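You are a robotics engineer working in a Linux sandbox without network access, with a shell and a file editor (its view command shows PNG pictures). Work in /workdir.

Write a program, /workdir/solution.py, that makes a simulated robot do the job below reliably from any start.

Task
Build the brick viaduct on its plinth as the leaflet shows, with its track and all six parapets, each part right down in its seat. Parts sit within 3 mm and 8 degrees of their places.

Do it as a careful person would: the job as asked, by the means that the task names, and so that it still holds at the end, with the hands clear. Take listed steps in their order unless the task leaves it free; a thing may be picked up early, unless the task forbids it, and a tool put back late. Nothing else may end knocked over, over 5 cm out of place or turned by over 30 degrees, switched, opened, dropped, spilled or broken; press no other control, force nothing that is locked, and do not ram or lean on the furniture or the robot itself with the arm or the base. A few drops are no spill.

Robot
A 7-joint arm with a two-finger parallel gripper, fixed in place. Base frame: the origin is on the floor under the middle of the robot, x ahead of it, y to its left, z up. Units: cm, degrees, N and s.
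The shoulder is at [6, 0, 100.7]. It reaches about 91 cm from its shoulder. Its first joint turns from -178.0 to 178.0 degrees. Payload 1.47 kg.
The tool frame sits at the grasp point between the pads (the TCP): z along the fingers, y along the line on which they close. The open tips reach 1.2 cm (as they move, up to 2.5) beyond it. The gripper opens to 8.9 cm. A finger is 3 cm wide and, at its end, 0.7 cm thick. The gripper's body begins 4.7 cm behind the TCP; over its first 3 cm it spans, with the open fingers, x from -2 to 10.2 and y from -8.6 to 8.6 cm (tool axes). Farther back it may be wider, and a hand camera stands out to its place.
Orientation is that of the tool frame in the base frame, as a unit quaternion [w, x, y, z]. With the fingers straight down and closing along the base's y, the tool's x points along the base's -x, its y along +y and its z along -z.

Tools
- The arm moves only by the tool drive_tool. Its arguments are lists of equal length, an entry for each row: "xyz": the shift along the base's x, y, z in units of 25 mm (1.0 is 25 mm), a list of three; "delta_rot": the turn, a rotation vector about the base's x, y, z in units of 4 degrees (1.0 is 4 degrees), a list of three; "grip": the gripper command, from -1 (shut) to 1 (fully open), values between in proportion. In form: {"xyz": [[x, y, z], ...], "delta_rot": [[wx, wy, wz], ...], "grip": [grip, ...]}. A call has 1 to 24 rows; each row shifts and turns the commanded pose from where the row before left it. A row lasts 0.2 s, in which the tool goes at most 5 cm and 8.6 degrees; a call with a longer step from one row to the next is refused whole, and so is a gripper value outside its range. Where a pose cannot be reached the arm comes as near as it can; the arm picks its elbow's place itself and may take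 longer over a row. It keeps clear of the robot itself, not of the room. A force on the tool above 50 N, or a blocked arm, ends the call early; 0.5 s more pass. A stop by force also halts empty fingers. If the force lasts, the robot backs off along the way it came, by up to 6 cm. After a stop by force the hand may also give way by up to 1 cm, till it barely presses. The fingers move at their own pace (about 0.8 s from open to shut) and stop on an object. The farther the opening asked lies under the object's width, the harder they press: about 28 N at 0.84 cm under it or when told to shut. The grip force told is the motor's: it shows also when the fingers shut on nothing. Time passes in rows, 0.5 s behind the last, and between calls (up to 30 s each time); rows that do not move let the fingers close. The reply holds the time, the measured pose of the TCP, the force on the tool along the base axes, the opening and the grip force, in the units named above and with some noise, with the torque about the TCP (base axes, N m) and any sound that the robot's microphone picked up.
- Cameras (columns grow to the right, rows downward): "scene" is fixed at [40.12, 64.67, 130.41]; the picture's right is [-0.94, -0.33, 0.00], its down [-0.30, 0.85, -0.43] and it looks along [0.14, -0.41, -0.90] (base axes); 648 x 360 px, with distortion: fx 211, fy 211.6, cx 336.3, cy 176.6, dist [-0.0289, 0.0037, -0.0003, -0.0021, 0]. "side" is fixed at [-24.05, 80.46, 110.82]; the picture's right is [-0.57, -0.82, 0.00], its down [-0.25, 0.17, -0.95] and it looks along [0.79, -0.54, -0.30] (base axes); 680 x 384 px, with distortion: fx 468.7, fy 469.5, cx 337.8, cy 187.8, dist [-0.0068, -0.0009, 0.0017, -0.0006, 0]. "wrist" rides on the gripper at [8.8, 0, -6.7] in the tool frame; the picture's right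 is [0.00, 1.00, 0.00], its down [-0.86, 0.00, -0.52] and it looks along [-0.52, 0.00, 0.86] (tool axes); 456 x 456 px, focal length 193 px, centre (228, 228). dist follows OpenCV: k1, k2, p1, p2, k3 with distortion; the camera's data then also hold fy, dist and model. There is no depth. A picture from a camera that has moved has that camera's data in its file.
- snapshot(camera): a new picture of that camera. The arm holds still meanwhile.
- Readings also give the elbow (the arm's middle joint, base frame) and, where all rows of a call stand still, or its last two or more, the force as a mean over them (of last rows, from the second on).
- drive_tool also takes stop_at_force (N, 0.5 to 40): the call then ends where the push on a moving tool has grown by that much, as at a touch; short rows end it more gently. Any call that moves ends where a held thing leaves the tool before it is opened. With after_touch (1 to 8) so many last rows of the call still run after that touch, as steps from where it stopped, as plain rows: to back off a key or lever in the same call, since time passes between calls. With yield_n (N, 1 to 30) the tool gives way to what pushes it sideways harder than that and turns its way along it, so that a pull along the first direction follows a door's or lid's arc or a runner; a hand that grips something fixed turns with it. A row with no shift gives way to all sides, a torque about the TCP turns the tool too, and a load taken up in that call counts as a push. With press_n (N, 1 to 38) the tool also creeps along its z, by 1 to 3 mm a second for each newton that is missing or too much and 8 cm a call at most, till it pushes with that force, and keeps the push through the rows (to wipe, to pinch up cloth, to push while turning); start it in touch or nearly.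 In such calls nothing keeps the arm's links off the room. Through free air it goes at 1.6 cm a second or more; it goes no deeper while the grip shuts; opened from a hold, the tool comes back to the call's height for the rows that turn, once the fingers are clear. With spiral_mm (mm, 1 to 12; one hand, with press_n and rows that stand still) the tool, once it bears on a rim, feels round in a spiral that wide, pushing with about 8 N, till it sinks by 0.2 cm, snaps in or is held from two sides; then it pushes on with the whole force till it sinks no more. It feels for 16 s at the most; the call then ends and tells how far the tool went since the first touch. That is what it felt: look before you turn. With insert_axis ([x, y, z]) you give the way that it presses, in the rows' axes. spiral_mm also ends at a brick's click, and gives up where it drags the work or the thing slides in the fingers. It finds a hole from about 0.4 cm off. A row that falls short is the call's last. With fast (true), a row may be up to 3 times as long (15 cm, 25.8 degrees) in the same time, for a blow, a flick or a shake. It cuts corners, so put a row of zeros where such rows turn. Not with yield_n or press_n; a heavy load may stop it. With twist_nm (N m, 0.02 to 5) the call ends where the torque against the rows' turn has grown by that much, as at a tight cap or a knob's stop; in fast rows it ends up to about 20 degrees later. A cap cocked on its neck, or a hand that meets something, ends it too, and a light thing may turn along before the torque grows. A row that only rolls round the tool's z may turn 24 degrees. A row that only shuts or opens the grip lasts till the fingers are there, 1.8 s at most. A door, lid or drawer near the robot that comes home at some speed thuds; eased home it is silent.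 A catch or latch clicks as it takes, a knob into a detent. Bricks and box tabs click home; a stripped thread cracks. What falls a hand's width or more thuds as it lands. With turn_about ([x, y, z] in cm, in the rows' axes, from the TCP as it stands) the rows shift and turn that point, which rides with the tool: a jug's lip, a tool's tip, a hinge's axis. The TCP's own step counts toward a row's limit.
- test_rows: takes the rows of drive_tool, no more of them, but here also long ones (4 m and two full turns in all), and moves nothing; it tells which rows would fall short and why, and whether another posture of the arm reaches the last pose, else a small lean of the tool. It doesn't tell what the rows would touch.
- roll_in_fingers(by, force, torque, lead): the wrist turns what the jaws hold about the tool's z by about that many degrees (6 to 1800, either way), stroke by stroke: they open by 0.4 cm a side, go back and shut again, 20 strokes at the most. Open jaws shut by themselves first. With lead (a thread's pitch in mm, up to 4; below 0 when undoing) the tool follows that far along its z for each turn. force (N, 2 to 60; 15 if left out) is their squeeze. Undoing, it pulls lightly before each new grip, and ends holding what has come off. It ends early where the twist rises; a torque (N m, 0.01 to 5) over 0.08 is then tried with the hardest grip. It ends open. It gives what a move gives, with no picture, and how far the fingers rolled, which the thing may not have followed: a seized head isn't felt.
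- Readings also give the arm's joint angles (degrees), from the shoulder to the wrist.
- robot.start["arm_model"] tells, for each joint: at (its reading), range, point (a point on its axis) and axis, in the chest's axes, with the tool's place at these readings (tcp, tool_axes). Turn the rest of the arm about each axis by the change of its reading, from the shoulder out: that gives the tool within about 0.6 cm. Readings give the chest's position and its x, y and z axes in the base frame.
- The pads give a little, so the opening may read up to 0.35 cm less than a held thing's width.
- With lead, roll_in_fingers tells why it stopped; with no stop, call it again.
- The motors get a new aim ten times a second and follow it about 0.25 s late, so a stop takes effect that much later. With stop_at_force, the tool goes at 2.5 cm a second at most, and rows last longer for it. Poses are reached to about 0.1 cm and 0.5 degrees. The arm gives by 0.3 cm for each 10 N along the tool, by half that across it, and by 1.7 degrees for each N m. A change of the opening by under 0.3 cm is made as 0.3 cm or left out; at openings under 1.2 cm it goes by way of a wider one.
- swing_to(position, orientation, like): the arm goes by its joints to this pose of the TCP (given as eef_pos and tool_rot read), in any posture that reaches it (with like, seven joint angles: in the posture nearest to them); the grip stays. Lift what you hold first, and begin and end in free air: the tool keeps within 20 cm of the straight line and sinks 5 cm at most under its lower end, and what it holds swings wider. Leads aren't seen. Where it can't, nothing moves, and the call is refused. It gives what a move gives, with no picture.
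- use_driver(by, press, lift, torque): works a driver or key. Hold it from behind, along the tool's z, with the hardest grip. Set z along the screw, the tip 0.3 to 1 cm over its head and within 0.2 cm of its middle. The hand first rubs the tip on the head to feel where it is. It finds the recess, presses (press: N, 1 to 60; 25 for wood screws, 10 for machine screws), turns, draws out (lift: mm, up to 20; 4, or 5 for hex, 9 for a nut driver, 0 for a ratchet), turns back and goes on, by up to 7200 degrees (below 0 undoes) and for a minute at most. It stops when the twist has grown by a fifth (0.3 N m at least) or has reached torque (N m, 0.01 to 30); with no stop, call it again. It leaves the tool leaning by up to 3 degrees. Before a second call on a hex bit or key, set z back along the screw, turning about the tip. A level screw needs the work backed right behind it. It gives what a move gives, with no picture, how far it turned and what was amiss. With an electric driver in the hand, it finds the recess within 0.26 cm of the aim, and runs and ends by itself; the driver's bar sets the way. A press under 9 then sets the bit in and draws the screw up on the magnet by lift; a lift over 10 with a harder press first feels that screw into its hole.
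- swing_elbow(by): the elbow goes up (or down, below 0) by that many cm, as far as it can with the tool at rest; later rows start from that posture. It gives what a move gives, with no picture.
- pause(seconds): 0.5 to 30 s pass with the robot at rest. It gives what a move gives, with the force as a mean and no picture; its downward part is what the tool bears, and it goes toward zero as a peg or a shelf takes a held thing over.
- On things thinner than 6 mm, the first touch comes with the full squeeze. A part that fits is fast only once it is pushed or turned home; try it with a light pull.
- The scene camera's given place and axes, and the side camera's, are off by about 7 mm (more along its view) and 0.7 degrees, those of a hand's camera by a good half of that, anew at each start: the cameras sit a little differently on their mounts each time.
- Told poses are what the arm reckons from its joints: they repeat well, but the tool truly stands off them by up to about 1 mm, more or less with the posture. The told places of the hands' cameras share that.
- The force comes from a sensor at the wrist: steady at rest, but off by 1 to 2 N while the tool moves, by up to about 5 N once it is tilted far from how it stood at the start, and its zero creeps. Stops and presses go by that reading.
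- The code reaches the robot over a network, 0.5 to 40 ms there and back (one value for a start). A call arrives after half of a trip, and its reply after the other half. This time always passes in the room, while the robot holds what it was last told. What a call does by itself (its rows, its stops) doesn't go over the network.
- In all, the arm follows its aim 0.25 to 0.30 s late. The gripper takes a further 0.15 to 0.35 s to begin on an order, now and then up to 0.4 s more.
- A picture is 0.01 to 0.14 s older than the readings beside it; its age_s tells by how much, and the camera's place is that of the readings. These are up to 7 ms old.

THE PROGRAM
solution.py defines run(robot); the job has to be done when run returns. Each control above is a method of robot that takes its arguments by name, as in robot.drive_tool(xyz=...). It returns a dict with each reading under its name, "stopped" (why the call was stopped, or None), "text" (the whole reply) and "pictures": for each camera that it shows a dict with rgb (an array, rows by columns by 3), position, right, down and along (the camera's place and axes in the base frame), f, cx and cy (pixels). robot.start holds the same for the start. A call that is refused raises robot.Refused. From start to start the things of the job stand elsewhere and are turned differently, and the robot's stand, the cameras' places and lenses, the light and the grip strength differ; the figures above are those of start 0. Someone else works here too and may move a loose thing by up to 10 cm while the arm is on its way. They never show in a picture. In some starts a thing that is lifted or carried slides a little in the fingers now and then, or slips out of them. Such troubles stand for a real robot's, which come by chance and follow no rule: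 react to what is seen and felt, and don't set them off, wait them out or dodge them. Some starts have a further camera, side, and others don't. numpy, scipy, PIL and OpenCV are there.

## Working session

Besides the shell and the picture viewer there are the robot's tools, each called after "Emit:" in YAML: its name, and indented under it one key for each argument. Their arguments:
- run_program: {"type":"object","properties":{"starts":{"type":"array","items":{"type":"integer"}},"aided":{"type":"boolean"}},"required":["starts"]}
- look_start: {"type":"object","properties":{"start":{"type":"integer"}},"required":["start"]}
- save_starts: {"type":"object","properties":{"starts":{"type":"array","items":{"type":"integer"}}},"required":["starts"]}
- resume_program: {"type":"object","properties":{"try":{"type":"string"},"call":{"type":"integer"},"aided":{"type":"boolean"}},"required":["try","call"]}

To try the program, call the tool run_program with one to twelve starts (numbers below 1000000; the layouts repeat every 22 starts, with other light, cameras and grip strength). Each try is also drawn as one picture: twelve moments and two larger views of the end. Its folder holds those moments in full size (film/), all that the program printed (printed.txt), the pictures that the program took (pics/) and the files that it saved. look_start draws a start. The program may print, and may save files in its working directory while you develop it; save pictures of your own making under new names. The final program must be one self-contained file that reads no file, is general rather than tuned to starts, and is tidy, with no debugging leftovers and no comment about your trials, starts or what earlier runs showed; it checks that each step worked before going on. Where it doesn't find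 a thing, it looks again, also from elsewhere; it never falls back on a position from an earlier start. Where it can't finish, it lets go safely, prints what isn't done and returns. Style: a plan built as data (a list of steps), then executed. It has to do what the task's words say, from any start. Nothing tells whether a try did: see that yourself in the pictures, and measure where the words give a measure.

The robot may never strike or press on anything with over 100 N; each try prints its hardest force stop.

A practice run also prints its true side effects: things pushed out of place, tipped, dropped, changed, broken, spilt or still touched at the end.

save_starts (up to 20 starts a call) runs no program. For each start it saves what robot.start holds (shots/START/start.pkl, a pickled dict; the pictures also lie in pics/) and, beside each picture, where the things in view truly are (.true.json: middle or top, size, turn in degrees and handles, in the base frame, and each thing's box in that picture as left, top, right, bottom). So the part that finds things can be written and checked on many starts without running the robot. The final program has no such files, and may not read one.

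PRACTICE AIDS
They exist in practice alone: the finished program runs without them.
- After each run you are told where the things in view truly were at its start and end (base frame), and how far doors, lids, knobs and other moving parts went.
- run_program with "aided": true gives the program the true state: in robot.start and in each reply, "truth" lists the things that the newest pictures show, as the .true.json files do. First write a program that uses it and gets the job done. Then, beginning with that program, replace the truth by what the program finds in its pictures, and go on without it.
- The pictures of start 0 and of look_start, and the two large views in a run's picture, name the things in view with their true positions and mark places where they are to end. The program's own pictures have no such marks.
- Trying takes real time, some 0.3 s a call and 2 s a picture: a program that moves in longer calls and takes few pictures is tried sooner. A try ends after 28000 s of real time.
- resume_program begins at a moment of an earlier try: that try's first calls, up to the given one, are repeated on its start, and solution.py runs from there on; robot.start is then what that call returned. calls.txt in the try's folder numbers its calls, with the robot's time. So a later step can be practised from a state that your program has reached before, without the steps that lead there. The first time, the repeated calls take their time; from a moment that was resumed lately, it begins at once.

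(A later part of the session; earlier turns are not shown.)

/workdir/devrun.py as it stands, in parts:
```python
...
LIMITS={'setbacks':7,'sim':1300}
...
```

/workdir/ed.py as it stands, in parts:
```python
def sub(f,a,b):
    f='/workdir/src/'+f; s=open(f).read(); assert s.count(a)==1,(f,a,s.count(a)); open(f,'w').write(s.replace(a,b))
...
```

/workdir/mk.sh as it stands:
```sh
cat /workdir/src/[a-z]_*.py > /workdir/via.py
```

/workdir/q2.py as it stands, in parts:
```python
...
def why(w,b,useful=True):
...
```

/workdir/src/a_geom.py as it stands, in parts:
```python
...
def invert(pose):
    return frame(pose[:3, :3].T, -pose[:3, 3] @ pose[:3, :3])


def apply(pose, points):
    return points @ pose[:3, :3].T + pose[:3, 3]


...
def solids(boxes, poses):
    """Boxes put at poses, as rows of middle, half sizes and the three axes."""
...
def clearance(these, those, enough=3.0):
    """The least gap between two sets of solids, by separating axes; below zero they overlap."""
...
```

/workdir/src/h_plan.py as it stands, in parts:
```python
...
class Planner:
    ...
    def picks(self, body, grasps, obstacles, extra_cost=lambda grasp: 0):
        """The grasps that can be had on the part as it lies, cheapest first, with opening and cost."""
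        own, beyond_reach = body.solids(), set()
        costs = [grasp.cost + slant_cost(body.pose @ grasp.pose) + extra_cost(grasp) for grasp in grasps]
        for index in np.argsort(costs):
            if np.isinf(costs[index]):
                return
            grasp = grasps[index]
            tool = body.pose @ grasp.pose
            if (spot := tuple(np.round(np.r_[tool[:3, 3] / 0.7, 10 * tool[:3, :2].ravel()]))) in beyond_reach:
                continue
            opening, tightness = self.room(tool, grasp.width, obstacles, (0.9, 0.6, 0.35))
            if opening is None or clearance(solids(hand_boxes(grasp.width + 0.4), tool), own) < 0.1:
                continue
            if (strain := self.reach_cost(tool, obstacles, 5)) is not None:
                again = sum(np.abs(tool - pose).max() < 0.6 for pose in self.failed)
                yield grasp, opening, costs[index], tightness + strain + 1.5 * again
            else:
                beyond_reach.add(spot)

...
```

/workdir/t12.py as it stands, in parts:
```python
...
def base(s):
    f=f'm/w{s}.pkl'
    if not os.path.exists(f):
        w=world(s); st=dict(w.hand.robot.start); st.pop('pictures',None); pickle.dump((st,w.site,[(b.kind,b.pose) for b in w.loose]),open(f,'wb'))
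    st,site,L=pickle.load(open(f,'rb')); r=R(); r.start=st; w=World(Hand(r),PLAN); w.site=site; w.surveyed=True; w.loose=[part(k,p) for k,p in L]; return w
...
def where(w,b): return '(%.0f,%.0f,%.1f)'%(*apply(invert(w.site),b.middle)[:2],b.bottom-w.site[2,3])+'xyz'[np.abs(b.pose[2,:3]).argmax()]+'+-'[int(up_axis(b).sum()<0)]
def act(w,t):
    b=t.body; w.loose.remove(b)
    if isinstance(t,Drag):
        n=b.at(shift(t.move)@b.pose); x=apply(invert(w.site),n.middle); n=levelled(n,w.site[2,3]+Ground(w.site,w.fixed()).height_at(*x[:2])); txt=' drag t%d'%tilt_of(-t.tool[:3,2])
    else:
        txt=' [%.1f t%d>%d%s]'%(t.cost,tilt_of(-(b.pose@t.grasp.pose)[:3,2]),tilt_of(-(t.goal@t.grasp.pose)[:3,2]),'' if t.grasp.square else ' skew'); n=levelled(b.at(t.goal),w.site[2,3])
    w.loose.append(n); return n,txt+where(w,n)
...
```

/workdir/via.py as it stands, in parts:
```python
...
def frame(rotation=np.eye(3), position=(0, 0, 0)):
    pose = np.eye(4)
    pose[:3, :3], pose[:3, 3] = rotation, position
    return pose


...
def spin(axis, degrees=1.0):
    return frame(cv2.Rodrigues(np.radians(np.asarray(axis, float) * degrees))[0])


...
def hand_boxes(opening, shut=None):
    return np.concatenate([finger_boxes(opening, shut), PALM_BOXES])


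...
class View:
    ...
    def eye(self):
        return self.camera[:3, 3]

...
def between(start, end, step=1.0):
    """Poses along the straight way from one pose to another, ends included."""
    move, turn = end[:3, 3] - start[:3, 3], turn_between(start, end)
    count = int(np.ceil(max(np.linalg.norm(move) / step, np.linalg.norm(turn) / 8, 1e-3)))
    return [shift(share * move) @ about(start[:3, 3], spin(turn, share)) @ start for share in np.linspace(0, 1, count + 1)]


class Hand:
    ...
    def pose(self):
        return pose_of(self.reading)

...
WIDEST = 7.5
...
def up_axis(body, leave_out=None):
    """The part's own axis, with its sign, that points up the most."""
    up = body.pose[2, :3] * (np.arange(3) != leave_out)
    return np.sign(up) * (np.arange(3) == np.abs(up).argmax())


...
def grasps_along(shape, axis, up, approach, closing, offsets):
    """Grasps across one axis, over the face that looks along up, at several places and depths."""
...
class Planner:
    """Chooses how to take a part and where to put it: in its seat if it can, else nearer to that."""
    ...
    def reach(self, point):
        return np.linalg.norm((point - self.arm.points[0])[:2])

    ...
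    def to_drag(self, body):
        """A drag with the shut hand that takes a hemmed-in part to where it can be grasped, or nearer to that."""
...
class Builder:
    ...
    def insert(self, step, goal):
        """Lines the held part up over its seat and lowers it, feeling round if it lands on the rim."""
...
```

```bash
cd /workdir && cat t13.py t12.py q2.py; ls shots runs; ls shots/12 shots/12/pics
```

```text
"""plan whole layouts"""
from t12 import *
for s in map(int,sys.argv[1].split(',')):
    w=base(s); o=[]; t0=time.time()
    for step in PLAN:
        if not any(b.kind==step.kind for b in w.loose): o.append('NONE'); continue
        b=Planner(w).easiest(step.kind,w.site@step.place,FITS[step.kind].proud); ok,txt=play(w,step,b)
        if txt.count('(')>1 or not ok or int(txt.split('seat')[-1])>4: o.append(step.kind[:3]+txt)
    print(s,'%.0fs'%(time.time()-t0),'\n    '.join(o),flush=True)
"""planner on random landed poses: t12.py kinds n seed"""
from t11 import *
import via
UPS=[np.eye(4),spin(X,180),spin(X,90),spin(X,-90),spin(Y,90),spin(Y,-90)]; UN=['up','over','side','side','end','end']
HOME={'abutment':(-32,0),'pier':(-32,0),'arch':(32,0),'deck':(-30,-13),'track':(0,-14),'parapet':(31,-13)}
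PF={'abutment':[0,0,2,3,4,5,4,5,1],'pier':[0,4,5,4,5,2,3,1],'arch':[0,1,2,3,2,3,4,5],'deck':[0,1,0,1,1,2],'track':[0,1,1,1,2],'parapet':[2,3,2,3,2,3,1]}
def base(s):
    f=f'm/w{s}.pkl'
    if not os.path.exists(f):
        w=world(s); st=dict(w.hand.robot.start); st.pop('pictures',None); pickle.dump((st,w.site,[(b.kind,b.pose) for b in w.loose]),open(f,'wb'))
    st,site,L=pickle.load(open(f,'rb')); r=R(); r.start=st; w=World(Hand(r),PLAN); w.site=site; w.surveyed=True; w.loose=[part(k,p) for k,p in L]; return w
def scene(kind,seed):
    g=np.random.default_rng(seed); s=int(g.choice([1,2,3,4,12,13,18,19,20])); w=base(s)
    idx=int(g.choice([i for i,p in enumerate(PLAN) if p.kind==kind]))
    for p in PLAN[:idx+1]:
        c=[b for b in w.loose if b.kind==p.kind]
        if c: w.loose.remove(max(c,key=lambda b:b.pose[2,2]))
        if p is not PLAN[idx]: w.seated[p.name]=part(p.kind,w.site@p.place)
    G=Ground(w.site,w.fixed()); f=int(g.choice(PF[kind]))
    for _ in range(3000):
        a=g.random()**2; xy=(1-a)*np.array(HOME[kind])+a*PLAN[idx].place[:2,3]+g.normal(size=2)*(8,6)
        if not(abs(xy[0])<50 and -23<xy[1]<13): continue
        b=part(kind,w.site@shift(*xy,0)@spin(Z,g.uniform(0,360))@UPS[f]@shift(-SHAPES[kind].middle)); b=levelled(b,w.site[2,3]+G.height_at(*xy))
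        if clearance(b.at(shift(0,0,.03)@b.pose).solids(),w.obstacles())>0: break
    w.loose.append(b); return s,w,PLAN[idx],b,UN[f]
def where(w,b): return '(%.0f,%.0f,%.1f)'%(*apply(invert(w.site),b.middle)[:2],b.bottom-w.site[2,3])+'xyz'[np.abs(b.pose[2,:3]).argmax()]+'+-'[int(up_axis(b).sum()<0)]
def act(w,t):
    b=t.body; w.loose.remove(b)
    if isinstance(t,Drag):
        n=b.at(shift(t.move)@b.pose); x=apply(invert(w.site),n.middle); n=levelled(n,w.site[2,3]+Ground(w.site,w.fixed()).height_at(*x[:2])); txt=' drag t%d'%tilt_of(-t.tool[:3,2])
    else:
        txt=' [%.1f t%d>%d%s]'%(t.cost,tilt_of(-(b.pose@t.grasp.pose)[:3,2]),tilt_of(-(t.goal@t.grasp.pose)[:3,2]),'' if t.grasp.square else ' skew'); n=levelled(b.at(t.goal),w.site[2,3])
    w.loose.append(n); return n,txt+where(w,n)
def play(w,step,b,n=7):
    P=Planner(w); seat=w.site@step.place; txt=where(w,b)
    for _ in range(n):
        t=P.choose(b,seat,FITS[step.kind].proud)
        if t is None: return False,txt+' FAIL'
        if isinstance(t,Transfer) and t.seats: w.loose.remove(b); w.seated[step.name]=b.at(seat); return True,txt+' seat%.0f'%t.cost
        if t.body is b: b,s=act(w,t); txt+=s
        else: txt+=' {%s%s%s}'%(t.body.kind[:3],where(w,t.body),act(w,t)[1])
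    return False,txt+' LOOP'
if __name__=='__main__':
    for kind in sys.argv[1].split(','):
        seeds=range(*map(int,sys.argv[2].split('-'))) if '-' in sys.argv[2] else map(int,sys.argv[2].split(','))
        n=ok=0; T=time.time()
        for seed in seeds:
            s,w,step,b,f=scene(kind,seed); t0=time.time(); good,txt=play(w,step,b); n+=1; ok+=good
            if not good or len(sys.argv)>3 or txt.count('(')>3: print(kind,seed,'L%d'%s,txt,'%.0fs'%(time.time()-t0),flush=True)
        print('==',kind,ok,'/',n,'%.0fs'%(time.time()-T),flush=True)
from t12 import *
import collections
def why(w,b,useful=True):
    P=Planner(w); print(where(w,b),'axes',(invert(w.site)@b.pose)[:3,:3].round(2).tolist(),'robot',apply(invert(w.site),P.arm.points[0]).round(),'r',np.linalg.norm((b.middle-P.arm.points[0])[:2]).round())
    print([where(w,o) for o in w.loose if o.kind!='parapet']); print('spots',[apply(invert(w.site),p[:3,3])[:2].round().tolist() for p in P.free_spots(b)])
    obs=w.obstacles(without=b); C=collections.defaultdict(collections.Counter)
    for g in grasps_of(b,None if useful else P.bearing(b.pose)):
        tool=b.pose@g.pose
        if useful and P.rests(b,g)[0][0]>8: continue
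        tl=(int(round(tilt_of(-tool[:3,2]),-0)),tuple((-tool[:3,2]@w.site[:3,:3])[:2].round(1).tolist()))
        if not P.room(tool,g.width,obs,(0.35,))[0]: C[tl]['room']+=1
        elif clearance(solids(hand_boxes(g.width + 0.4), tool), b.solids()) < 0.1: C[tl]['own']+=1
        elif P.arm.solve(tool) is None: C[tl]['ik']+=1
        elif P.reach_cost(tool,obs,5) is None: C[tl]['reach']+=1
        else:
            if C[tl]['ok']<1: r=P.place_for(b,g); C[tl]['place']=r and round(r[0],1)
            C[tl]['ok']+=1
    for k in sorted(C): print(k,dict(C[k]))
if __name__=='__main__':
    w=base(1); w.loose.remove(min((o for o in w.loose if o.kind=='abutment'),key=lambda o:apply(invert(w.site),o.middle)[0]))
    b=levelled(part('abutment',w.site@shift(-36,5.5,0)@spin(Z,0)@spin(Y,90)@shift(-SHAPES['abutment'].middle)),w.site[2,3]); w.loose.append(b); why(w,b)
    w=base(1); w.loose.remove(min((o for o in w.loose if o.kind=='arch'),key=lambda o:np.linalg.norm(apply(invert(w.site),o.middle)[:2]-(37,6.5))))
    b=part('arch',w.site@shift(37,6.5,0)); w.loose.append(b); why(w,b,False)
runs:
002_start1
004_start0
005_start14
006_start14
007_start14
008_start14
009_start14
010_start14
011_start0
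011_start1
011_start2
011_start3
012_start11
012_start12
012_start13
012_start15
012_start17
012_start18
012_start19
012_start20
012_start4
012_start5
012_start7
012_start9
013_start10
013_start8
014_start10
014_start14
014_start6
014_start8
015_start10
015_start14
015_start6
015_start8
016_start10
016_start14
016_start6
016_start8
017_start1
017_start12
017_start4
017_start7

shots:
0
1
10
11
12
13
14
15
16
17
18
19
2
20
21
22
23
24
25
3
4
44
45
5
6
7
8
9
shots/12:
pics
start.pkl

shots/12/pics:
000_scene.json
000_scene.png
000_scene.true.json
000_side.json
000_side.png
000_side.true.json
000_wrist.json
000_wrist.png
000_wrist.true.json
```

```bash
cd /workdir && cat > q5.py <<'E'
from t12 import *
import matplotlib
E
python -c "import matplotlib" ; cat t11.py; python - <<'E'
from t12 import *
for s in (12,19):
    w=base(s); P=Planner(w)
    print('robot',apply(invert(w.site),P.arm.points[0]).round(1))
    for b in w.loose:
        l=invert(w.site)@b.pose
        print(b.kind,where(w,b),'yaw',np.degrees(np.arctan2(l[1,0],l[0,0])).round(),'r',P.reach(b.middle).round(1))
E
```

```text
from t4 import *
import os
KINDS=['abutment']*2+['pier']*2+['arch']*3+['deck']*3+['track']*2+['parapet']*6
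class R: pass
def world(s):
    V,site=views(s); r=R(); r.start=load(s)[1]; h=Hand(r); w=World(h,PLAN); w.site=site; w.surveyed=True
    f=f'm/found{s}.pkl'
    if not os.path.exists(f):
        w.palette=palette_of(site,V); t=time.time(); w.review(V,AREA); print('found',len(w.loose),round(time.time()-t)); pickle.dump([(b.kind,b.pose) for b in w.loose],open(f,'wb'))
    w.loose=[part(k,p) for k,p in pickle.load(open(f,'rb'))]
    return w
SEATS=[('abutment',-14.5,0,1.4,0),('abutment',14.5,0,1.4,180),('pier',-4.5,0,1.4,0),('pier',4.5,0,1.4,0)]+[('arch',x,0,7.55,0) for x in(-9,0,9)]+[('deck',x,0,11.95,0) for x in(-9,0,9)]+[('track',x,0,12.9,0) for x in(-6.8,6.8)]+[('parapet',x,y,12.75,0) for y in(2.3,-2.3) for x in(-9,0,9)]
if __name__=='__main__':
  for s in (map(int,sys.argv[1].split(',')) if sys.argv[1]!='all' else SS):
    w=world(s); P=Planner(w); o=[]; t0=time.time()
    for i,(k,x,y,z,a) in enumerate(SEATS):
        seat=w.site@shift(x,y,z)@spin(Z,a); c=[b for b in w.loose if b.kind==k]
        if not c: o.append('NONE'); continue
        pl=[(P.choose(b,seat,.25*(k=='track')),b) for b in c]; t,b=min(pl,key=lambda a:a[0].cost+5*(not a[0].seats) if a[0] else 99)
        n='%s(%.0f,%.0f)'%(k[:3],*apply(invert(w.site),b.middle)[:2]); txt=''
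        for _ in range(5):
            if not t:
                d=P.to_drag(b)
                if d is None: txt+=' FAIL'; break
                w.loose.remove(b); b=b.at(shift(d[1])@b.pose); x=apply(invert(w.site),b.middle); b=levelled(b,w.site[2,3]-1.2*(abs(x[0])>43)); w.loose.append(b); txt+=' drag%s t%d'%((d[1]@w.site[:3,:3])[:2].round(1),tilt_of(-d[0][:3,2])); t=P.choose(b,seat,.25*(k=='track')); continue
            tool=b.pose@t.grasp.pose
            if t.cost>3 or not t.seats or len(sys.argv)>2: txt+=' [%.1f w%.1f o%.1f t%d>%d%s]'%(t.cost,t.grasp.width,t.opening,tilt_of(-tool[:3,2]),tilt_of(-(t.goal@t.grasp.pose)[:3,2]),'' if t.grasp.square else ' rough')+(' z%.2f'%(apply(t.grasp.pose,Z*tip_reach(t.grasp.width))[2]) if len(sys.argv)>2 else '')
            if t.seats: break
            w.loose.remove(b); b=b.at(t.goal); b=levelled(b,w.site[2,3]); w.loose.append(b); txt+='>(%.0f,%.0f)'%tuple(apply(invert(w.site),b.middle)[:2]); t=P.choose(b,seat,.25*(k=='track'))
        w.loose.remove(b); w.seated[i]=b.at(seat)
        if txt: o.append(n+txt)
    print(s,round(time.time()-t0),'s',' | '.join(o))
robot [-20.1 -50.3  25.5]
deck (-40,2,0.0)z+ yaw 86.0 r 55.6
arch (37,4,-0.0)z+ yaw 175.0 r 78.3
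deck (-30,-14,-0.0)z+ yaw 90.0 r 37.7
arch (24,-2,-0.0)z+ yaw 151.0 r 65.5
deck (-22,-14,0.0)z+ yaw 90.0 r 36.3
arch (26,7,-0.0)z+ yaw 0.0 r 72.9
abutment (-30,6,0.0)z+ yaw -1.0 r 57.7
track (-8,-16,0.7)z+ yaw 0.0 r 36.7
abutment (-24,-0,0.0)z+ yaw -9.0 r 50.3
track (9,-16,0.7)z+ yaw -0.0 r 45.1
pier (-23,8,0.0)z+ yaw 85.0 r 58.6
pier (-33,0,-0.0)z+ yaw 89.0 r 52.0
parapet (45,-5,-1.2)y+ yaw 109.0 r 79.3
parapet (34,-4,-0.0)z+ yaw 153.0 r 71.5
parapet (47,-17,-1.2)z+ yaw 59.0 r 74.8
parapet (26,-13,0.3)z+ yaw 0.0 r 59.1
parapet (37,-17,0.3)z+ yaw 0.0 r 66.6
parapet (26,-17,0.3)z+ yaw 0.0 r 56.6
robot [-15.3 -60.2  25.5]
deck (-31,-14,0.0)z+ yaw 90.0 r 48.7
arch (39,4,-0.0)z+ yaw 135.0 r 83.8
abutment (-31,7,-0.0)z+ yaw 100.0 r 68.8
deck (-39,-14,0.0)z+ yaw 90.0 r 51.9
deck (-21,-14,0.0)z+ yaw 115.0 r 46.3
arch (24,-3,-0.0)z+ yaw 50.0 r 69.5
abutment (-40,-3,-0.0)z+ yaw -57.0 r 62.3
track (-8,-16,0.7)z+ yaw 0.0 r 45.2
arch (26,6,-0.0)z+ yaw 0.0 r 78.2
track (9,-16,0.7)z+ yaw -0.0 r 50.7
pier (-28,-1,-0.0)z+ yaw 0.0 r 60.7
pier (-45,-17,-1.2)z+ yaw 19.0 r 52.6
parapet (46,-3,-1.3)y+ yaw 144.0 r 83.7
parapet (46,-16,-1.2)z+ yaw 64.0 r 75.5
parapet (26,-9,0.3)z+ yaw -1.0 r 65.6
parapet (26,-13,0.3)z+ yaw -0.0 r 62.5
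parapet (37,-13,0.3)z+ yaw -0.0 r 70.8
parapet (37,-17,0.3)z+ yaw 0.0 r 68.1Traceback (most recent call last):
  File "<string>", line 1, in <module>
    import matplotlib
ModuleNotFoundError: No module named 'matplotlib'
```

View /workdir/shots/12/pics/000_scene.png

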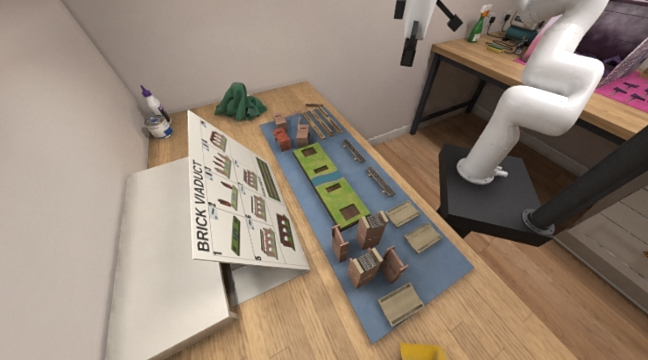

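```bash
cd /workdir && cat ed.py && python - <<'E'
from ed import *
between('h_plan','def grasps_of(','def slant_cost','''def skew_turns(across, outward):
    """Tool orientations that lean away from the robot: straight outward, or about a level closing line near across."""
    for tilt, roll in itertools.product((0, 7, 15, 25, 35, 45), range(0, 180, 12)):
        yield spin(np.cross(outward, Z), tilt) @ spin(Z, roll) @ spin(X, 180)
    for yaw, tilt in itertools.product((-26, -14, 14, 26), (-32, -20, 20, 32)):
        turn = spin(Z, np.degrees(np.arctan2(across[1], across[0])) + 90 + yaw) @ spin(X, 180) @ spin(Y, tilt)
        if turn[:3, 2] @ outward > 0.1:
            yield turn


def grasps_of(body, outward=None):
    """Ways to hold a part, as tool poses in its frame.

    Square grasps lie flat on two faces. Given the way out from the robot, skew ones are added,
    which keep the tool upright or lean it outward whichever way the part lies.
    """
    grasps = []
    for axis in np.flatnonzero(body.shape.size < WIDEST):
        across = np.eye(3)[axis]
        for quarter, tilt in itertools.product(range(0, 360, 90), (0, 10, -10, 20, -20, 32, -32, 44, -44)):
            up = apply(spin(across, quarter), np.roll(across, 1)).round()
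            approach = apply(spin(across, tilt), -up)
            if abs(body.pose[2, axis]) < 0.72 and body.pose[2, :3] @ approach < -0.3:
                grasps += grasps_along(body.shape, axis, up, approach, across, (0, 0.18, -0.18, 0.33, -0.33))
        for turn in skew_turns(body.pose[:3, axis], outward) if outward is not None else ():
            _, closing, approach = (invert(body.pose) @ turn)[:3, :3].T
            if 0.66 < abs(closing[axis]) < 0.995:
                grasps += grasps_along(body.shape, axis, up_axis(body, axis), approach, closing, (0, 0.25, -0.25))
    return grasps


''')
E
sh mk.sh; sed -n '/^def skew_turns/,/^def way_in/p' via.py | tail -12; timeout 550 python t13.py 12,19
```

```text
def sub(f,a,b):
    f='/workdir/src/'+f; s=open(f).read(); assert s.count(a)==1,(f,a,s.count(a)); open(f,'w').write(s.replace(a,b))
def between(f,a,b,new):
    """replace from the start of a up to the start of b"""
    f='/workdir/src/'+f; s=open(f).read(); assert s.count(a)==1,(f,a,s.count(a)); i=s.index(a); j=s.index(b,i+1) if b else len(s); open(f,'w').write(s[:i]+new+s[j:])
12 19s par(45,-5,-1.2)y+ drag t37(49,-20,-1.2)y+ FAIL
19 24s arc(26,6,-0.0)z+ [4.0 t14>14 skew](-33,5,0.0)z+ seat1
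    arc(39,4,-0.0)z+ [7.5 t34>34 skew](-33,5,0.0)z+ seat1
    par(46,-3,-1.3)y+ drag t38(50,-18,-1.2)y+ drag t19(50,-21,-1.2)y+ [10.5 t43>45](-33,-12,0.0)x+ seat6Traceback (most recent call last):
  File "<stdin>", line 2, in <module>
  File "/workdir/ed.py", line 5, in between
    f='/workdir/src/'+f; s=open(f).read(); assert s.count(a)==1,(f,a,s.count(a)); i=s.index(a); j=s.index(b,i+1) if b else len(s); open(f,'w').write(s[:i]+new+s[j:])
                           ~~~~^^^
FileNotFoundError: [Errno 2] No such file or directory: '/workdir/src/h_plan'
```

```bash
cd /workdir && python - <<'E'
from ed import *
between('h_plan.py','def grasps_of(','def slant_cost','''def skew_turns(across, outward):
    """Tool orientations that lean away from the robot: straight outward, or about a level closing line near across."""
    for tilt, roll in itertools.product((0, 7, 15, 25, 35, 45), range(0, 180, 12)):
        yield spin(np.cross(outward, Z), tilt) @ spin(Z, roll) @ spin(X, 180)
    for yaw, tilt in itertools.product((-26, -14, 14, 26), (-32, -20, 20, 32)):
        turn = spin(Z, np.degrees(np.arctan2(across[1], across[0])) + 90 + yaw) @ spin(X, 180) @ spin(Y, tilt)
        if turn[:3, 2] @ outward > 0.1:
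            yield turn


def grasps_of(body, outward=None):
    """Ways to hold a part, as tool poses in its frame.

    Square grasps lie flat on two faces. Given the way out from the robot, skew ones are added,
    which keep the tool upright or lean it outward whichever way the part lies.
    """
    grasps = []
    for axis in np.flatnonzero(body.shape.size < WIDEST):
        across = np.eye(3)[axis]
        for quarter, tilt in itertools.product(range(0, 360, 90), (0, 10, -10, 20, -20, 32, -32, 44, -44)):
            up = apply(spin(across, quarter), np.roll(across, 1)).round()
            approach = apply(spin(across, tilt), -up)
            if abs(body.pose[2, axis]) < 0.72 and body.pose[2, :3] @ approach < -0.3:
                grasps += grasps_along(body.shape, axis, up, approach, across, (0, 0.18, -0.18, 0.33, -0.33))
        for turn in skew_turns(body.pose[:3, axis], outward) if outward is not None else ():
            _, closing, approach = (invert(body.pose) @ turn)[:3, :3].T
            if 0.66 < abs(closing[axis]) < 0.995:
                grasps += grasps_along(body.shape, axis, up_axis(body, axis), approach, closing, (0, 0.25, -0.25))
    return grasps


''')
E
sh mk.sh; timeout 550 python t13.py 12,19
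```

```text
12 20s par(45,-5,-1.2)y+ drag t37(49,-20,-1.2)y+ FAIL
19 25s arc(26,6,-0.0)z+ [4.0 t14>14 skew](-33,5,0.0)z+ seat1
    arc(39,4,-0.0)z+ [7.4 t34>34 skew](-33,5,0.0)z+ seat1
    par(46,-3,-1.3)y+ drag t38(50,-18,-1.2)y+ [9.2 t31>59 skew](-33,-12,0.0)x+ seat6
```

```bash
cd /workdir && cat > q5.py <<'E'
from q2 import *
w=base(12); b=[o for o in w.loose if o.kind=='parapet'][0]; w.loose=[b]
why(w,b,False)
P=Planner(w); d=P.to_drag(b); b,t=act(w,d); why(w,b,False)
E
python q5.py | cut -c1-150
```

```text
(45,-5,-1.2)y+ axes [[-0.32, -0.0, 0.95], [0.95, 0.0, 0.32], [-0.0, 1.0, -0.0]] robot [-20. -50.  25.] r 79.0
[]
spots [[-33.0, 0.0], [-36.0, -4.0], [-36.0, 6.0], [-33.0, -10.0], [-36.0, -14.0], [-30.0, -4.0], [-30.0, -14.0], [-39.0, 1.0], [-27.0, 1.0], [-30.0, 6Traceback (most recent call last):
  File "/workdir/q5.py", line 3, in <module>
    why(w,b,False)
    ~~~^^^^^^^^^^^
  File "/workdir/q2.py", line 6, in why
    obs=w.obstacles(without=b); C=collections.defaultdict(collections.Counter)
  File "/workdir/via.py", line 1115, in obstacles
    rows += [body.solids() for body in self.fixed()] + [body.hull() for body in self.loose if body not in without]
                                                                                              ^^^^^^^^^^^^^^^^^^^
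TypeError: argument of type 'Body' is not iterable
```

```bash
cd /workdir && sed -i 's/without=b)/without=[b])/; s/r=P.place_for(b,g);/r=P.place_for(b,g,P.free_spots(b));/' q2.py && python q5.py | cut -c1-150 | grep -v "{'room': [0-9]*}$"
```

```text
(45,-5,-1.2)y+ axes [[-0.32, -0.0, 0.95], [0.95, 0.0, 0.32], [-0.0, 1.0, -0.0]] robot [-20. -50.  25.] r 79.0
[]
spots [[-33.0, 0.0], [-36.0, -4.0], [-36.0, 6.0], [-33.0, -10.0], [-36.0, -14.0], [-30.0, -4.0], [-30.0, -14.0], [-39.0, 1.0], [-27.0, 1.0], [-30.0, 6
(0, (-0.0, 0.0)) {'room': 50, 'ik': 2}
(10, (-0.1, 0.2)) {'room': 8, 'ik': 2}
(10, (0.1, -0.2)) {'room': 6, 'ik': 4}
(20, (-0.1, 0.3)) {'room': 8, 'ik': 2}
(20, (-0.0, -0.3)) {'room': 8, 'own': 2, 'ik': 2}
(20, (0.1, -0.3)) {'room': 6, 'ik': 4}
(32, (-0.2, 0.5)) {'room': 8, 'ik': 2}
(32, (-0.1, -0.5)) {'room': 4, 'own': 2}
(32, (0.0, -0.5)) {'room': 4, 'own': 2}
(32, (0.2, -0.5)) {'room': 6, 'ik': 4}
(44, (-0.2, 0.7)) {'room': 7, 'ik': 1}
(44, (0.2, -0.7)) {'ik': 3, 'room': 5}
(49,-20,-1.2)y+ axes [[-0.32, -0.0, 0.95], [0.95, 0.0, 0.32], [-0.0, 1.0, 0.0]] robot [-20. -50.  25.] r 76.0
[]
spots [[-33.0, 0.0], [-36.0, -4.0], [-36.0, 6.0], [-33.0, -10.0], [-36.0, -14.0], [-30.0, -4.0], [-30.0, -14.0], [-39.0, 1.0], [-27.0, 1.0], [-30.0, 6
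(0, (-0.0, 0.0)) {'ik': 28, 'own': 24}
(10, (-0.1, 0.2)) {'ik': 10}
(10, (0.1, -0.2)) {'ik': 10}
(20, (-0.2, 0.2)) {'own': 6}
(20, (-0.1, 0.3)) {'ik': 10}
(20, (-0.0, -0.3)) {'own': 6, 'ik': 6}
(20, (0.1, -0.3)) {'ik': 10}
(32, (-0.4, 0.4)) {'room': 3, 'own': 3}
(32, (-0.2, 0.5)) {'ik': 10}
(32, (-0.1, -0.5)) {'own': 6}
(32, (0.0, -0.5)) {'ik': 4, 'own': 2}
(32, (0.2, -0.5)) {'ik': 10}
(44, (-0.2, 0.7)) {'room': 4, 'ik': 4}
(44, (0.2, -0.7)) {'ik': 8}
```

```bash
cd /workdir && python - <<'E'
from ed import *
sub('h_plan.py','''            if opening is None or clearance(solids(hand_boxes(grasp.width + 0.4), tool), own) < 0.1:
                continue
''','''            if not opening or clearance(solids(hand_boxes(grasp.width + 0.4 if grasp.square else opening), tool), own) < 0.1:
                continue
''')
E
sh mk.sh; sed -i 's/hand_boxes(g.width + 0.4)/hand_boxes(g.width + (0.4 if g.square else 1.2))/' q2.py; python q5.py | cut -c1-150 | grep -v "{'room': [0-9]*}$"; timeout 550 python t13.py 12,19
```

```text
(45,-5,-1.2)y+ axes [[-0.32, -0.0, 0.95], [0.95, 0.0, 0.32], [-0.0, 1.0, -0.0]] robot [-20. -50.  25.] r 79.0
[]
spots [[-33.0, 0.0], [-36.0, -4.0], [-36.0, 6.0], [-33.0, -10.0], [-36.0, -14.0], [-30.0, -4.0], [-30.0, -14.0], [-39.0, 1.0], [-27.0, 1.0], [-30.0, 6
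(0, (-0.0, 0.0)) {'room': 50, 'ik': 2}
(10, (-0.1, 0.2)) {'room': 8, 'ik': 2}
(10, (0.1, -0.2)) {'room': 6, 'ik': 4}
(20, (-0.1, 0.3)) {'room': 8, 'ik': 2}
(20, (-0.0, -0.3)) {'room': 8, 'ik': 4}
(20, (0.1, -0.3)) {'room': 6, 'ik': 4}
(32, (-0.2, 0.5)) {'room': 8, 'ik': 2}
(32, (-0.1, -0.5)) {'room': 4, 'place': np.float64(2.0), 'ok': 2}
(32, (0.0, -0.5)) {'room': 4, 'ik': 2}
(32, (0.2, -0.5)) {'room': 6, 'ik': 4}
(44, (-0.2, 0.7)) {'room': 7, 'ik': 1}
(44, (0.2, -0.7)) {'ik': 3, 'room': 5}
(49,-20,-1.2)y+ axes [[-0.32, -0.0, 0.95], [0.95, 0.0, 0.32], [-0.0, 1.0, 0.0]] robot [-20. -50.  25.] r 76.0
[]
spots [[-33.0, 0.0], [-36.0, -4.0], [-36.0, 6.0], [-33.0, -10.0], [-36.0, -14.0], [-30.0, -4.0], [-30.0, -14.0], [-39.0, 1.0], [-27.0, 1.0], [-30.0, 6
(0, (-0.0, 0.0)) {'ik': 52}
(10, (-0.1, 0.2)) {'ik': 10}
(10, (0.1, -0.2)) {'ik': 10}
(20, (-0.2, 0.2)) {'ik': 6}
(20, (-0.1, 0.3)) {'ik': 10}
(20, (-0.0, -0.3)) {'ik': 12}
(20, (0.1, -0.3)) {'ik': 10}
(32, (-0.4, 0.4)) {'room': 3, 'ik': 3}
(32, (-0.2, 0.5)) {'ik': 10}
(32, (-0.1, -0.5)) {'place': np.float64(16.0), 'ok': 6}
(32, (0.0, -0.5)) {'ik': 6}
(32, (0.2, -0.5)) {'ik': 10}
(44, (-0.2, 0.7)) {'room': 4, 'ik': 4}
(44, (0.2, -0.7)) {'ik': 8}
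12 16s par(45,-5,-1.2)y+ [11.1 t31>61 skew](-33,1,0.0)x- seat6
19 27s arc(26,6,-0.0)z+ [4.0 t14>14 skew](-33,5,0.0)z+ seat1
    arc(39,4,-0.0)z+ [7.3 t34>34 skew](-33,5,0.0)z+ seat1
    par(46,-3,-1.3)y+ drag t38(50,-18,-1.2)y+ [9.3 t31>59 skew](-33,-12,0.0)x+ [4.5 t45>43](-36,-12,0.0)z+ seat2
```

```bash
cd /workdir && cat > solution.py <<'E'
import sys; sys.path.insert(0,'/workdir')
import devrun
devrun.LIMITS.update(setbacks=12,sim=2000)
def run(robot): devrun.run(robot)
E
cat dg.sh
```

```text
#!/bin/sh
# compact diag: dg.sh run [from] [to]
for d in /workdir/runs/$1; do echo "== $d"; awk -v f=${2:-0} -v t=${3:-99999} '$1>=f && $1<=t' $d/diag.txt | grep -v "confirm\| seen \|REFUSED swing\| gauge -\?0.0" | grep -v "hold \[-\?0.0[0-9]*, -\?0.0[0-9]*, -\?0.0[0-9]*\] \[-\?0\.[0-9], -\?0\.[0-9], -\?0\.[0-9]\]" | grep -v "sight \[.*\] 0\.[5-9]" | sed 's/, /,/g; s/  */ /g; s/PLAN [a-z ]* \([a-z]*(\)/P \1/; s/\(\.[0-9]\)[0-9]\([, ]\)\(.*t[0-9]*)\)/\1\2\3/' | cut -c1-125; done
```

Emit:
run_program:
  starts: [12,19,3,15]
  aided: true

```text
start 12: the program ran to its end; ended at 975 s after 638 calls; force stops 0; side effects: none; picture: runs/018_start12/film.png
truly, at the start (base frame, cm): viaduct abutment middle [39.0, 37.9, 81.6], turned -54.0 degrees; viaduct pier middle [32.5, 44.7, 80.6], turned -137.0 degrees; viaduct track middle [38.9, 16.3, 76.3], turned -45.0 degrees; viaduct abutment middle [38.9, 47.4, 81.6], turned -45.0 degrees; viaduct pier middle [45.5, 43.2, 80.6], turned -140.0 degrees; viaduct track middle [50.9, 4.2, 76.3], turned -45.0 degrees; viaduct arch middle [78.5, 7.8, 77.6], turned -45.0 degrees; deck slab middle [28.8, 50.7, 75.8], turned -139.0 degrees; parapet wall middle [61.9, -8.9, 76.4], turned -45.0 degrees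; parapet wall middle [70.3, -17.3, 76.4], turned -45.0 degrees; viaduct arch middle [84.2, -2.2, 77.6], turned 130.0 degrees; deck slab middle [24.4, 32.9, 75.8], turned 45.0 degrees; parapet wall middle [64.8, -6.1, 76.4], turned -45.0 degrees; parapet wall middle [84.0, -14.5, 74.3], turned 64.0 degrees; viaduct arch middle [71.5, 3.2, 77.6], turned 106.0 degrees; deck slab middle [30.4, 26.9, 75.8], turned 45.0 degrees
truly, at the end (base frame, cm): viaduct abutment middle [66.1, 11.0, 83.0], turned 135.0 degrees; viaduct pier middle [59.0, 18.0, 82.0], turned 135.0 degrees; viaduct track middle [60.6, 16.4, 88.5], turned -45.0 degrees; viaduct abutment middle [45.7, 31.5, 83.0], turned -45.0 degrees; viaduct pier middle [52.7, 24.4, 82.0], turned 135.0 degrees; viaduct track middle [51.0, 26.0, 88.5], turned -45.0 degrees; viaduct arch middle [55.9, 21.2, 85.2], turned -45.0 degrees; deck slab middle [55.9, 21.2, 87.8], turned 134.0 degrees; parapet wall middle [51.1, 29.1, 88.8], turned -45.0 degrees; parapet wall middle [63.8, 16.4, 88.8], turned -45.0 degrees; viaduct arch middle [62.2, 14.8, 85.2], turned 135.0 degrees; deck slab middle [49.5, 27.6, 87.8], turned 135.0 degrees; parapet wall middle [57.5, 22.8, 88.8], turned -46.0 degrees; parapet wall middle [60.5, 13.3, 88.8], turned 135.0 degrees; viaduct arch middle [49.5, 27.6, 85.2], turned 135.0 degrees; deck slab middle [62.2, 14.8, 87.8], turned 134.0 degrees
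the fingers missed a parapet
the viaduct is built
calls 638 sim 975 real 874 cpu 56

start 19: the program ran to its end; ended at 1331 s after 843 calls; force stops 0; side effects: none; picture: runs/018_start19/film.png
truly, at the start (base frame, cm): viaduct abutment middle [29.4, 57.8, 81.6], turned -103.0 degrees; viaduct pier middle [15.4, 51.8, 79.4], turned -26.0 degrees; viaduct track middle [42.4, 26.9, 76.3], turned -45.0 degrees; viaduct abutment middle [42.1, 58.6, 81.6], turned 55.0 degrees; viaduct pier middle [39.4, 50.7, 80.6], turned 135.0 degrees; viaduct track middle [54.4, 14.8, 76.3], turned -45.0 degrees; viaduct arch middle [82.0, 18.4, 77.6], turned -45.0 degrees; deck slab middle [21.9, 49.5, 75.8], turned 45.0 degrees; parapet wall middle [89.6, -3.1, 74.9], turned 99.0 degrees; parapet wall middle [73.8, -6.6, 76.4], turned -45.0 degrees; viaduct arch middle [89.5, 7.5, 77.6], turned 90.0 degrees; deck slab middle [27.9, 43.5, 75.8], turned 45.0 degrees; parapet wall middle [68.3, 4.5, 76.4], turned -45.0 degrees; parapet wall middle [76.7, -3.8, 76.4], turned -45.0 degrees; viaduct arch middle [74.2, 12.9, 77.6], turned 5.0 degrees; deck slab middle [34.4, 36.6, 75.8], turned 70.0 degrees
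truly, at the end (base frame, cm): viaduct abutment middle [49.1, 42.1, 83.0], turned -45.0 degrees; viaduct pier middle [62.6, 28.6, 82.0], turned -45.0 degrees; viaduct track middle [54.5, 36.6, 88.5], turned -45.0 degrees; viaduct abutment middle [69.7, 21.6, 83.0], turned 135.0 degrees; viaduct pier middle [56.2, 35.0, 82.0], turned 135.0 degrees; viaduct track middle [64.3, 27.0, 88.5], turned -45.0 degrees; viaduct arch middle [59.4, 31.8, 85.2], turned 135.0 degrees; deck slab middle [53.0, 38.2, 87.8], turned -45.0 degrees; parapet wall middle [64.2, 23.9, 88.8], turned 135.0 degrees; parapet wall middle [54.6, 39.7, 88.8], turned -45.0 degrees; viaduct arch middle [65.8, 25.4, 85.2], turned 135.0 degrees; deck slab middle [65.8, 25.5, 87.8], turned -45.0 degrees; parapet wall middle [61.0, 33.4, 88.8], turned -45.0 degrees; parapet wall middle [51.3, 36.6, 88.8], turned -45.0 degrees; viaduct arch middle [53.0, 38.2, 85.2], turned -45.0 degrees; deck slab middle [59.4, 31.8, 87.8], turned 135.0 degrees
the hand fell short
a pier has left the fingers
the fingers missed a parapet
the fingers missed a parapet
the viaduct is built
calls 843 sim 1331 real 1184 cpu 97

start 3: the program ran to its end; ended at 861 s after 596 calls; force stops 0; side effects: none; picture: runs/018_start3/film.png
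truly, at the start (base frame, cm): viaduct abutment middle [54.2, 14.2, 81.6], turned 30.0 degrees; viaduct pier middle [52.4, 1.9, 80.6], turned 13.0 degrees; viaduct track middle [34.0, -16.0, 76.3], turned -90.0 degrees; viaduct abutment middle [34.6, 29.5, 76.5], turned 30.0 degrees; viaduct pier middle [53.9, 8.1, 80.6], turned -94.0 degrees; viaduct track middle [34.0, -33.0, 76.3], turned -90.0 degrees; viaduct arch middle [51.4, -50.9, 77.6], turned -174.0 degrees; deck slab middle [31.3, 15.8, 75.8], turned -94.0 degrees; parapet wall middle [32.5, -50.1, 76.4], turned -90.0 degrees; parapet wall middle [33.8, -69.5, 74.8], turned -22.0 degrees; viaduct arch middle [56.0, -61.5, 77.6], turned -90.0 degrees; deck slab middle [35.5, 6.0, 75.8], turned 0.0 degrees; parapet wall middle [36.5, -50.1, 76.4], turned -90.0 degrees; parapet wall middle [36.5, -61.9, 76.4], turned -90.0 degrees; viaduct arch middle [47.4, -61.5, 77.6], turned 69.0 degrees; deck slab middle [37.5, -2.7, 75.8], turned -2.0 degrees
truly, at the end (base frame, cm): viaduct abutment middle [49.5, -10.0, 83.0], turned -90.0 degrees; viaduct pier middle [49.5, -29.0, 82.0], turned 90.0 degrees; viaduct track middle [49.6, -31.3, 88.5], turned -90.0 degrees; viaduct abutment middle [49.5, -39.0, 83.0], turned 90.0 degrees; viaduct pier middle [49.5, -19.9, 82.0], turned -90.0 degrees; viaduct track middle [49.5, -17.7, 88.5], turned -90.0 degrees; viaduct arch middle [49.5, -15.4, 85.2], turned -90.0 degrees; deck slab middle [49.6, -33.5, 87.8], turned -90.0 degrees; parapet wall middle [51.9, -15.4, 88.8], turned -91.0 degrees; parapet wall middle [47.3, -33.4, 88.8], turned -90.0 degrees; viaduct arch middle [49.6, -33.5, 85.2], turned -90.0 degrees; deck slab middle [49.6, -15.4, 87.8],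 turned 89.0 degrees; parapet wall middle [51.8, -24.4, 88.8], turned -90.0 degrees; parapet wall middle [47.3, -15.4, 88.8], turned -91.0 degrees; viaduct arch middle [49.5, -24.4, 85.2], turned 90.0 degrees; deck slab middle [49.5, -24.4, 87.8], turned -90.0 degrees
the viaduct is built
calls 596 sim 861 real 800 cpu 52

start 15: the program ran to its end; ended at 1021 s after 703 calls; force stops 0; side effects: none; picture: runs/018_start15/film.png
truly, at the start (base frame, cm): viaduct abutment middle [28.8, 44.7, 81.6], turned -54.0 degrees; viaduct pier middle [16.0, 54.6, 75.0], turned -26.0 degrees; viaduct track middle [38.9, 16.3, 76.3], turned -45.0 degrees; viaduct abutment middle [33.5, 50.0, 81.6], turned 144.0 degrees; viaduct pier middle [41.5, 40.7, 80.6], turned 48.0 degrees; viaduct track middle [50.9, 4.2, 76.3], turned -45.0 degrees; viaduct arch middle [78.5, 7.8, 77.6], turned -45.0 degrees; deck slab middle [12.0, 37.1, 75.8], turned -65.0 degrees; parapet wall middle [61.9, -8.9, 76.4], turned -45.0 degrees; parapet wall middle [70.3, -17.3, 76.4], turned -45.0 degrees; viaduct arch middle [86.6, -0.4, 77.6], turned -45.0 degrees; deck slab middle [24.4, 32.9, 75.8], turned 45.0 degrees; parapet wall middle [78.6, -21.8, 74.8], turned 33.0 degrees; parapet wall middle [82.5, -8.8, 76.0], turned 73.0 degrees; viaduct arch middle [74.2, 2.3, 77.6], turned -53.0 degrees; deck slab middle [30.4, 26.9, 75.8], turned 45.0 degrees
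truly, at the end (base frame, cm): viaduct abutment middle [45.6, 31.5, 83.0], turned -45.0 degrees; viaduct pier middle [59.1, 18.0, 82.0], turned 135.0 degrees; viaduct track middle [60.8, 16.4, 88.5], turned -45.0 degrees; viaduct abutment middle [66.1, 10.9, 83.0], turned 135.0 degrees; viaduct pier middle [52.7, 24.4, 82.0], turned -45.0 degrees; viaduct track middle [51.1, 26.0, 88.5], turned -45.0 degrees; viaduct arch middle [56.0, 21.2, 85.2], turned -45.0 degrees; deck slab middle [56.0, 21.2, 87.8], turned -45.0 degrees; parapet wall middle [64.0, 16.4, 88.8], turned -45.0 degrees; parapet wall middle [57.6, 22.8, 88.8], turned -44.0 degrees; viaduct arch middle [62.3, 14.8, 85.2], turned -45.0 degrees; deck slab middle [49.6, 27.6, 87.8], turned -45.0 degrees; parapet wall middle [54.4, 19.5, 88.8], turned -45.0 degrees; parapet wall middle [60.7, 13.2, 88.8], turned 135.0 degrees; viaduct arch middle [49.5, 27.6, 85.2], turned -45.0 degrees; deck slab middle [62.3, 14.8, 87.8], turned 135.0 degrees
the right abutment does not go into its seat
the viaduct is built
calls 703 sim 1021 real 937 cpu 57
```

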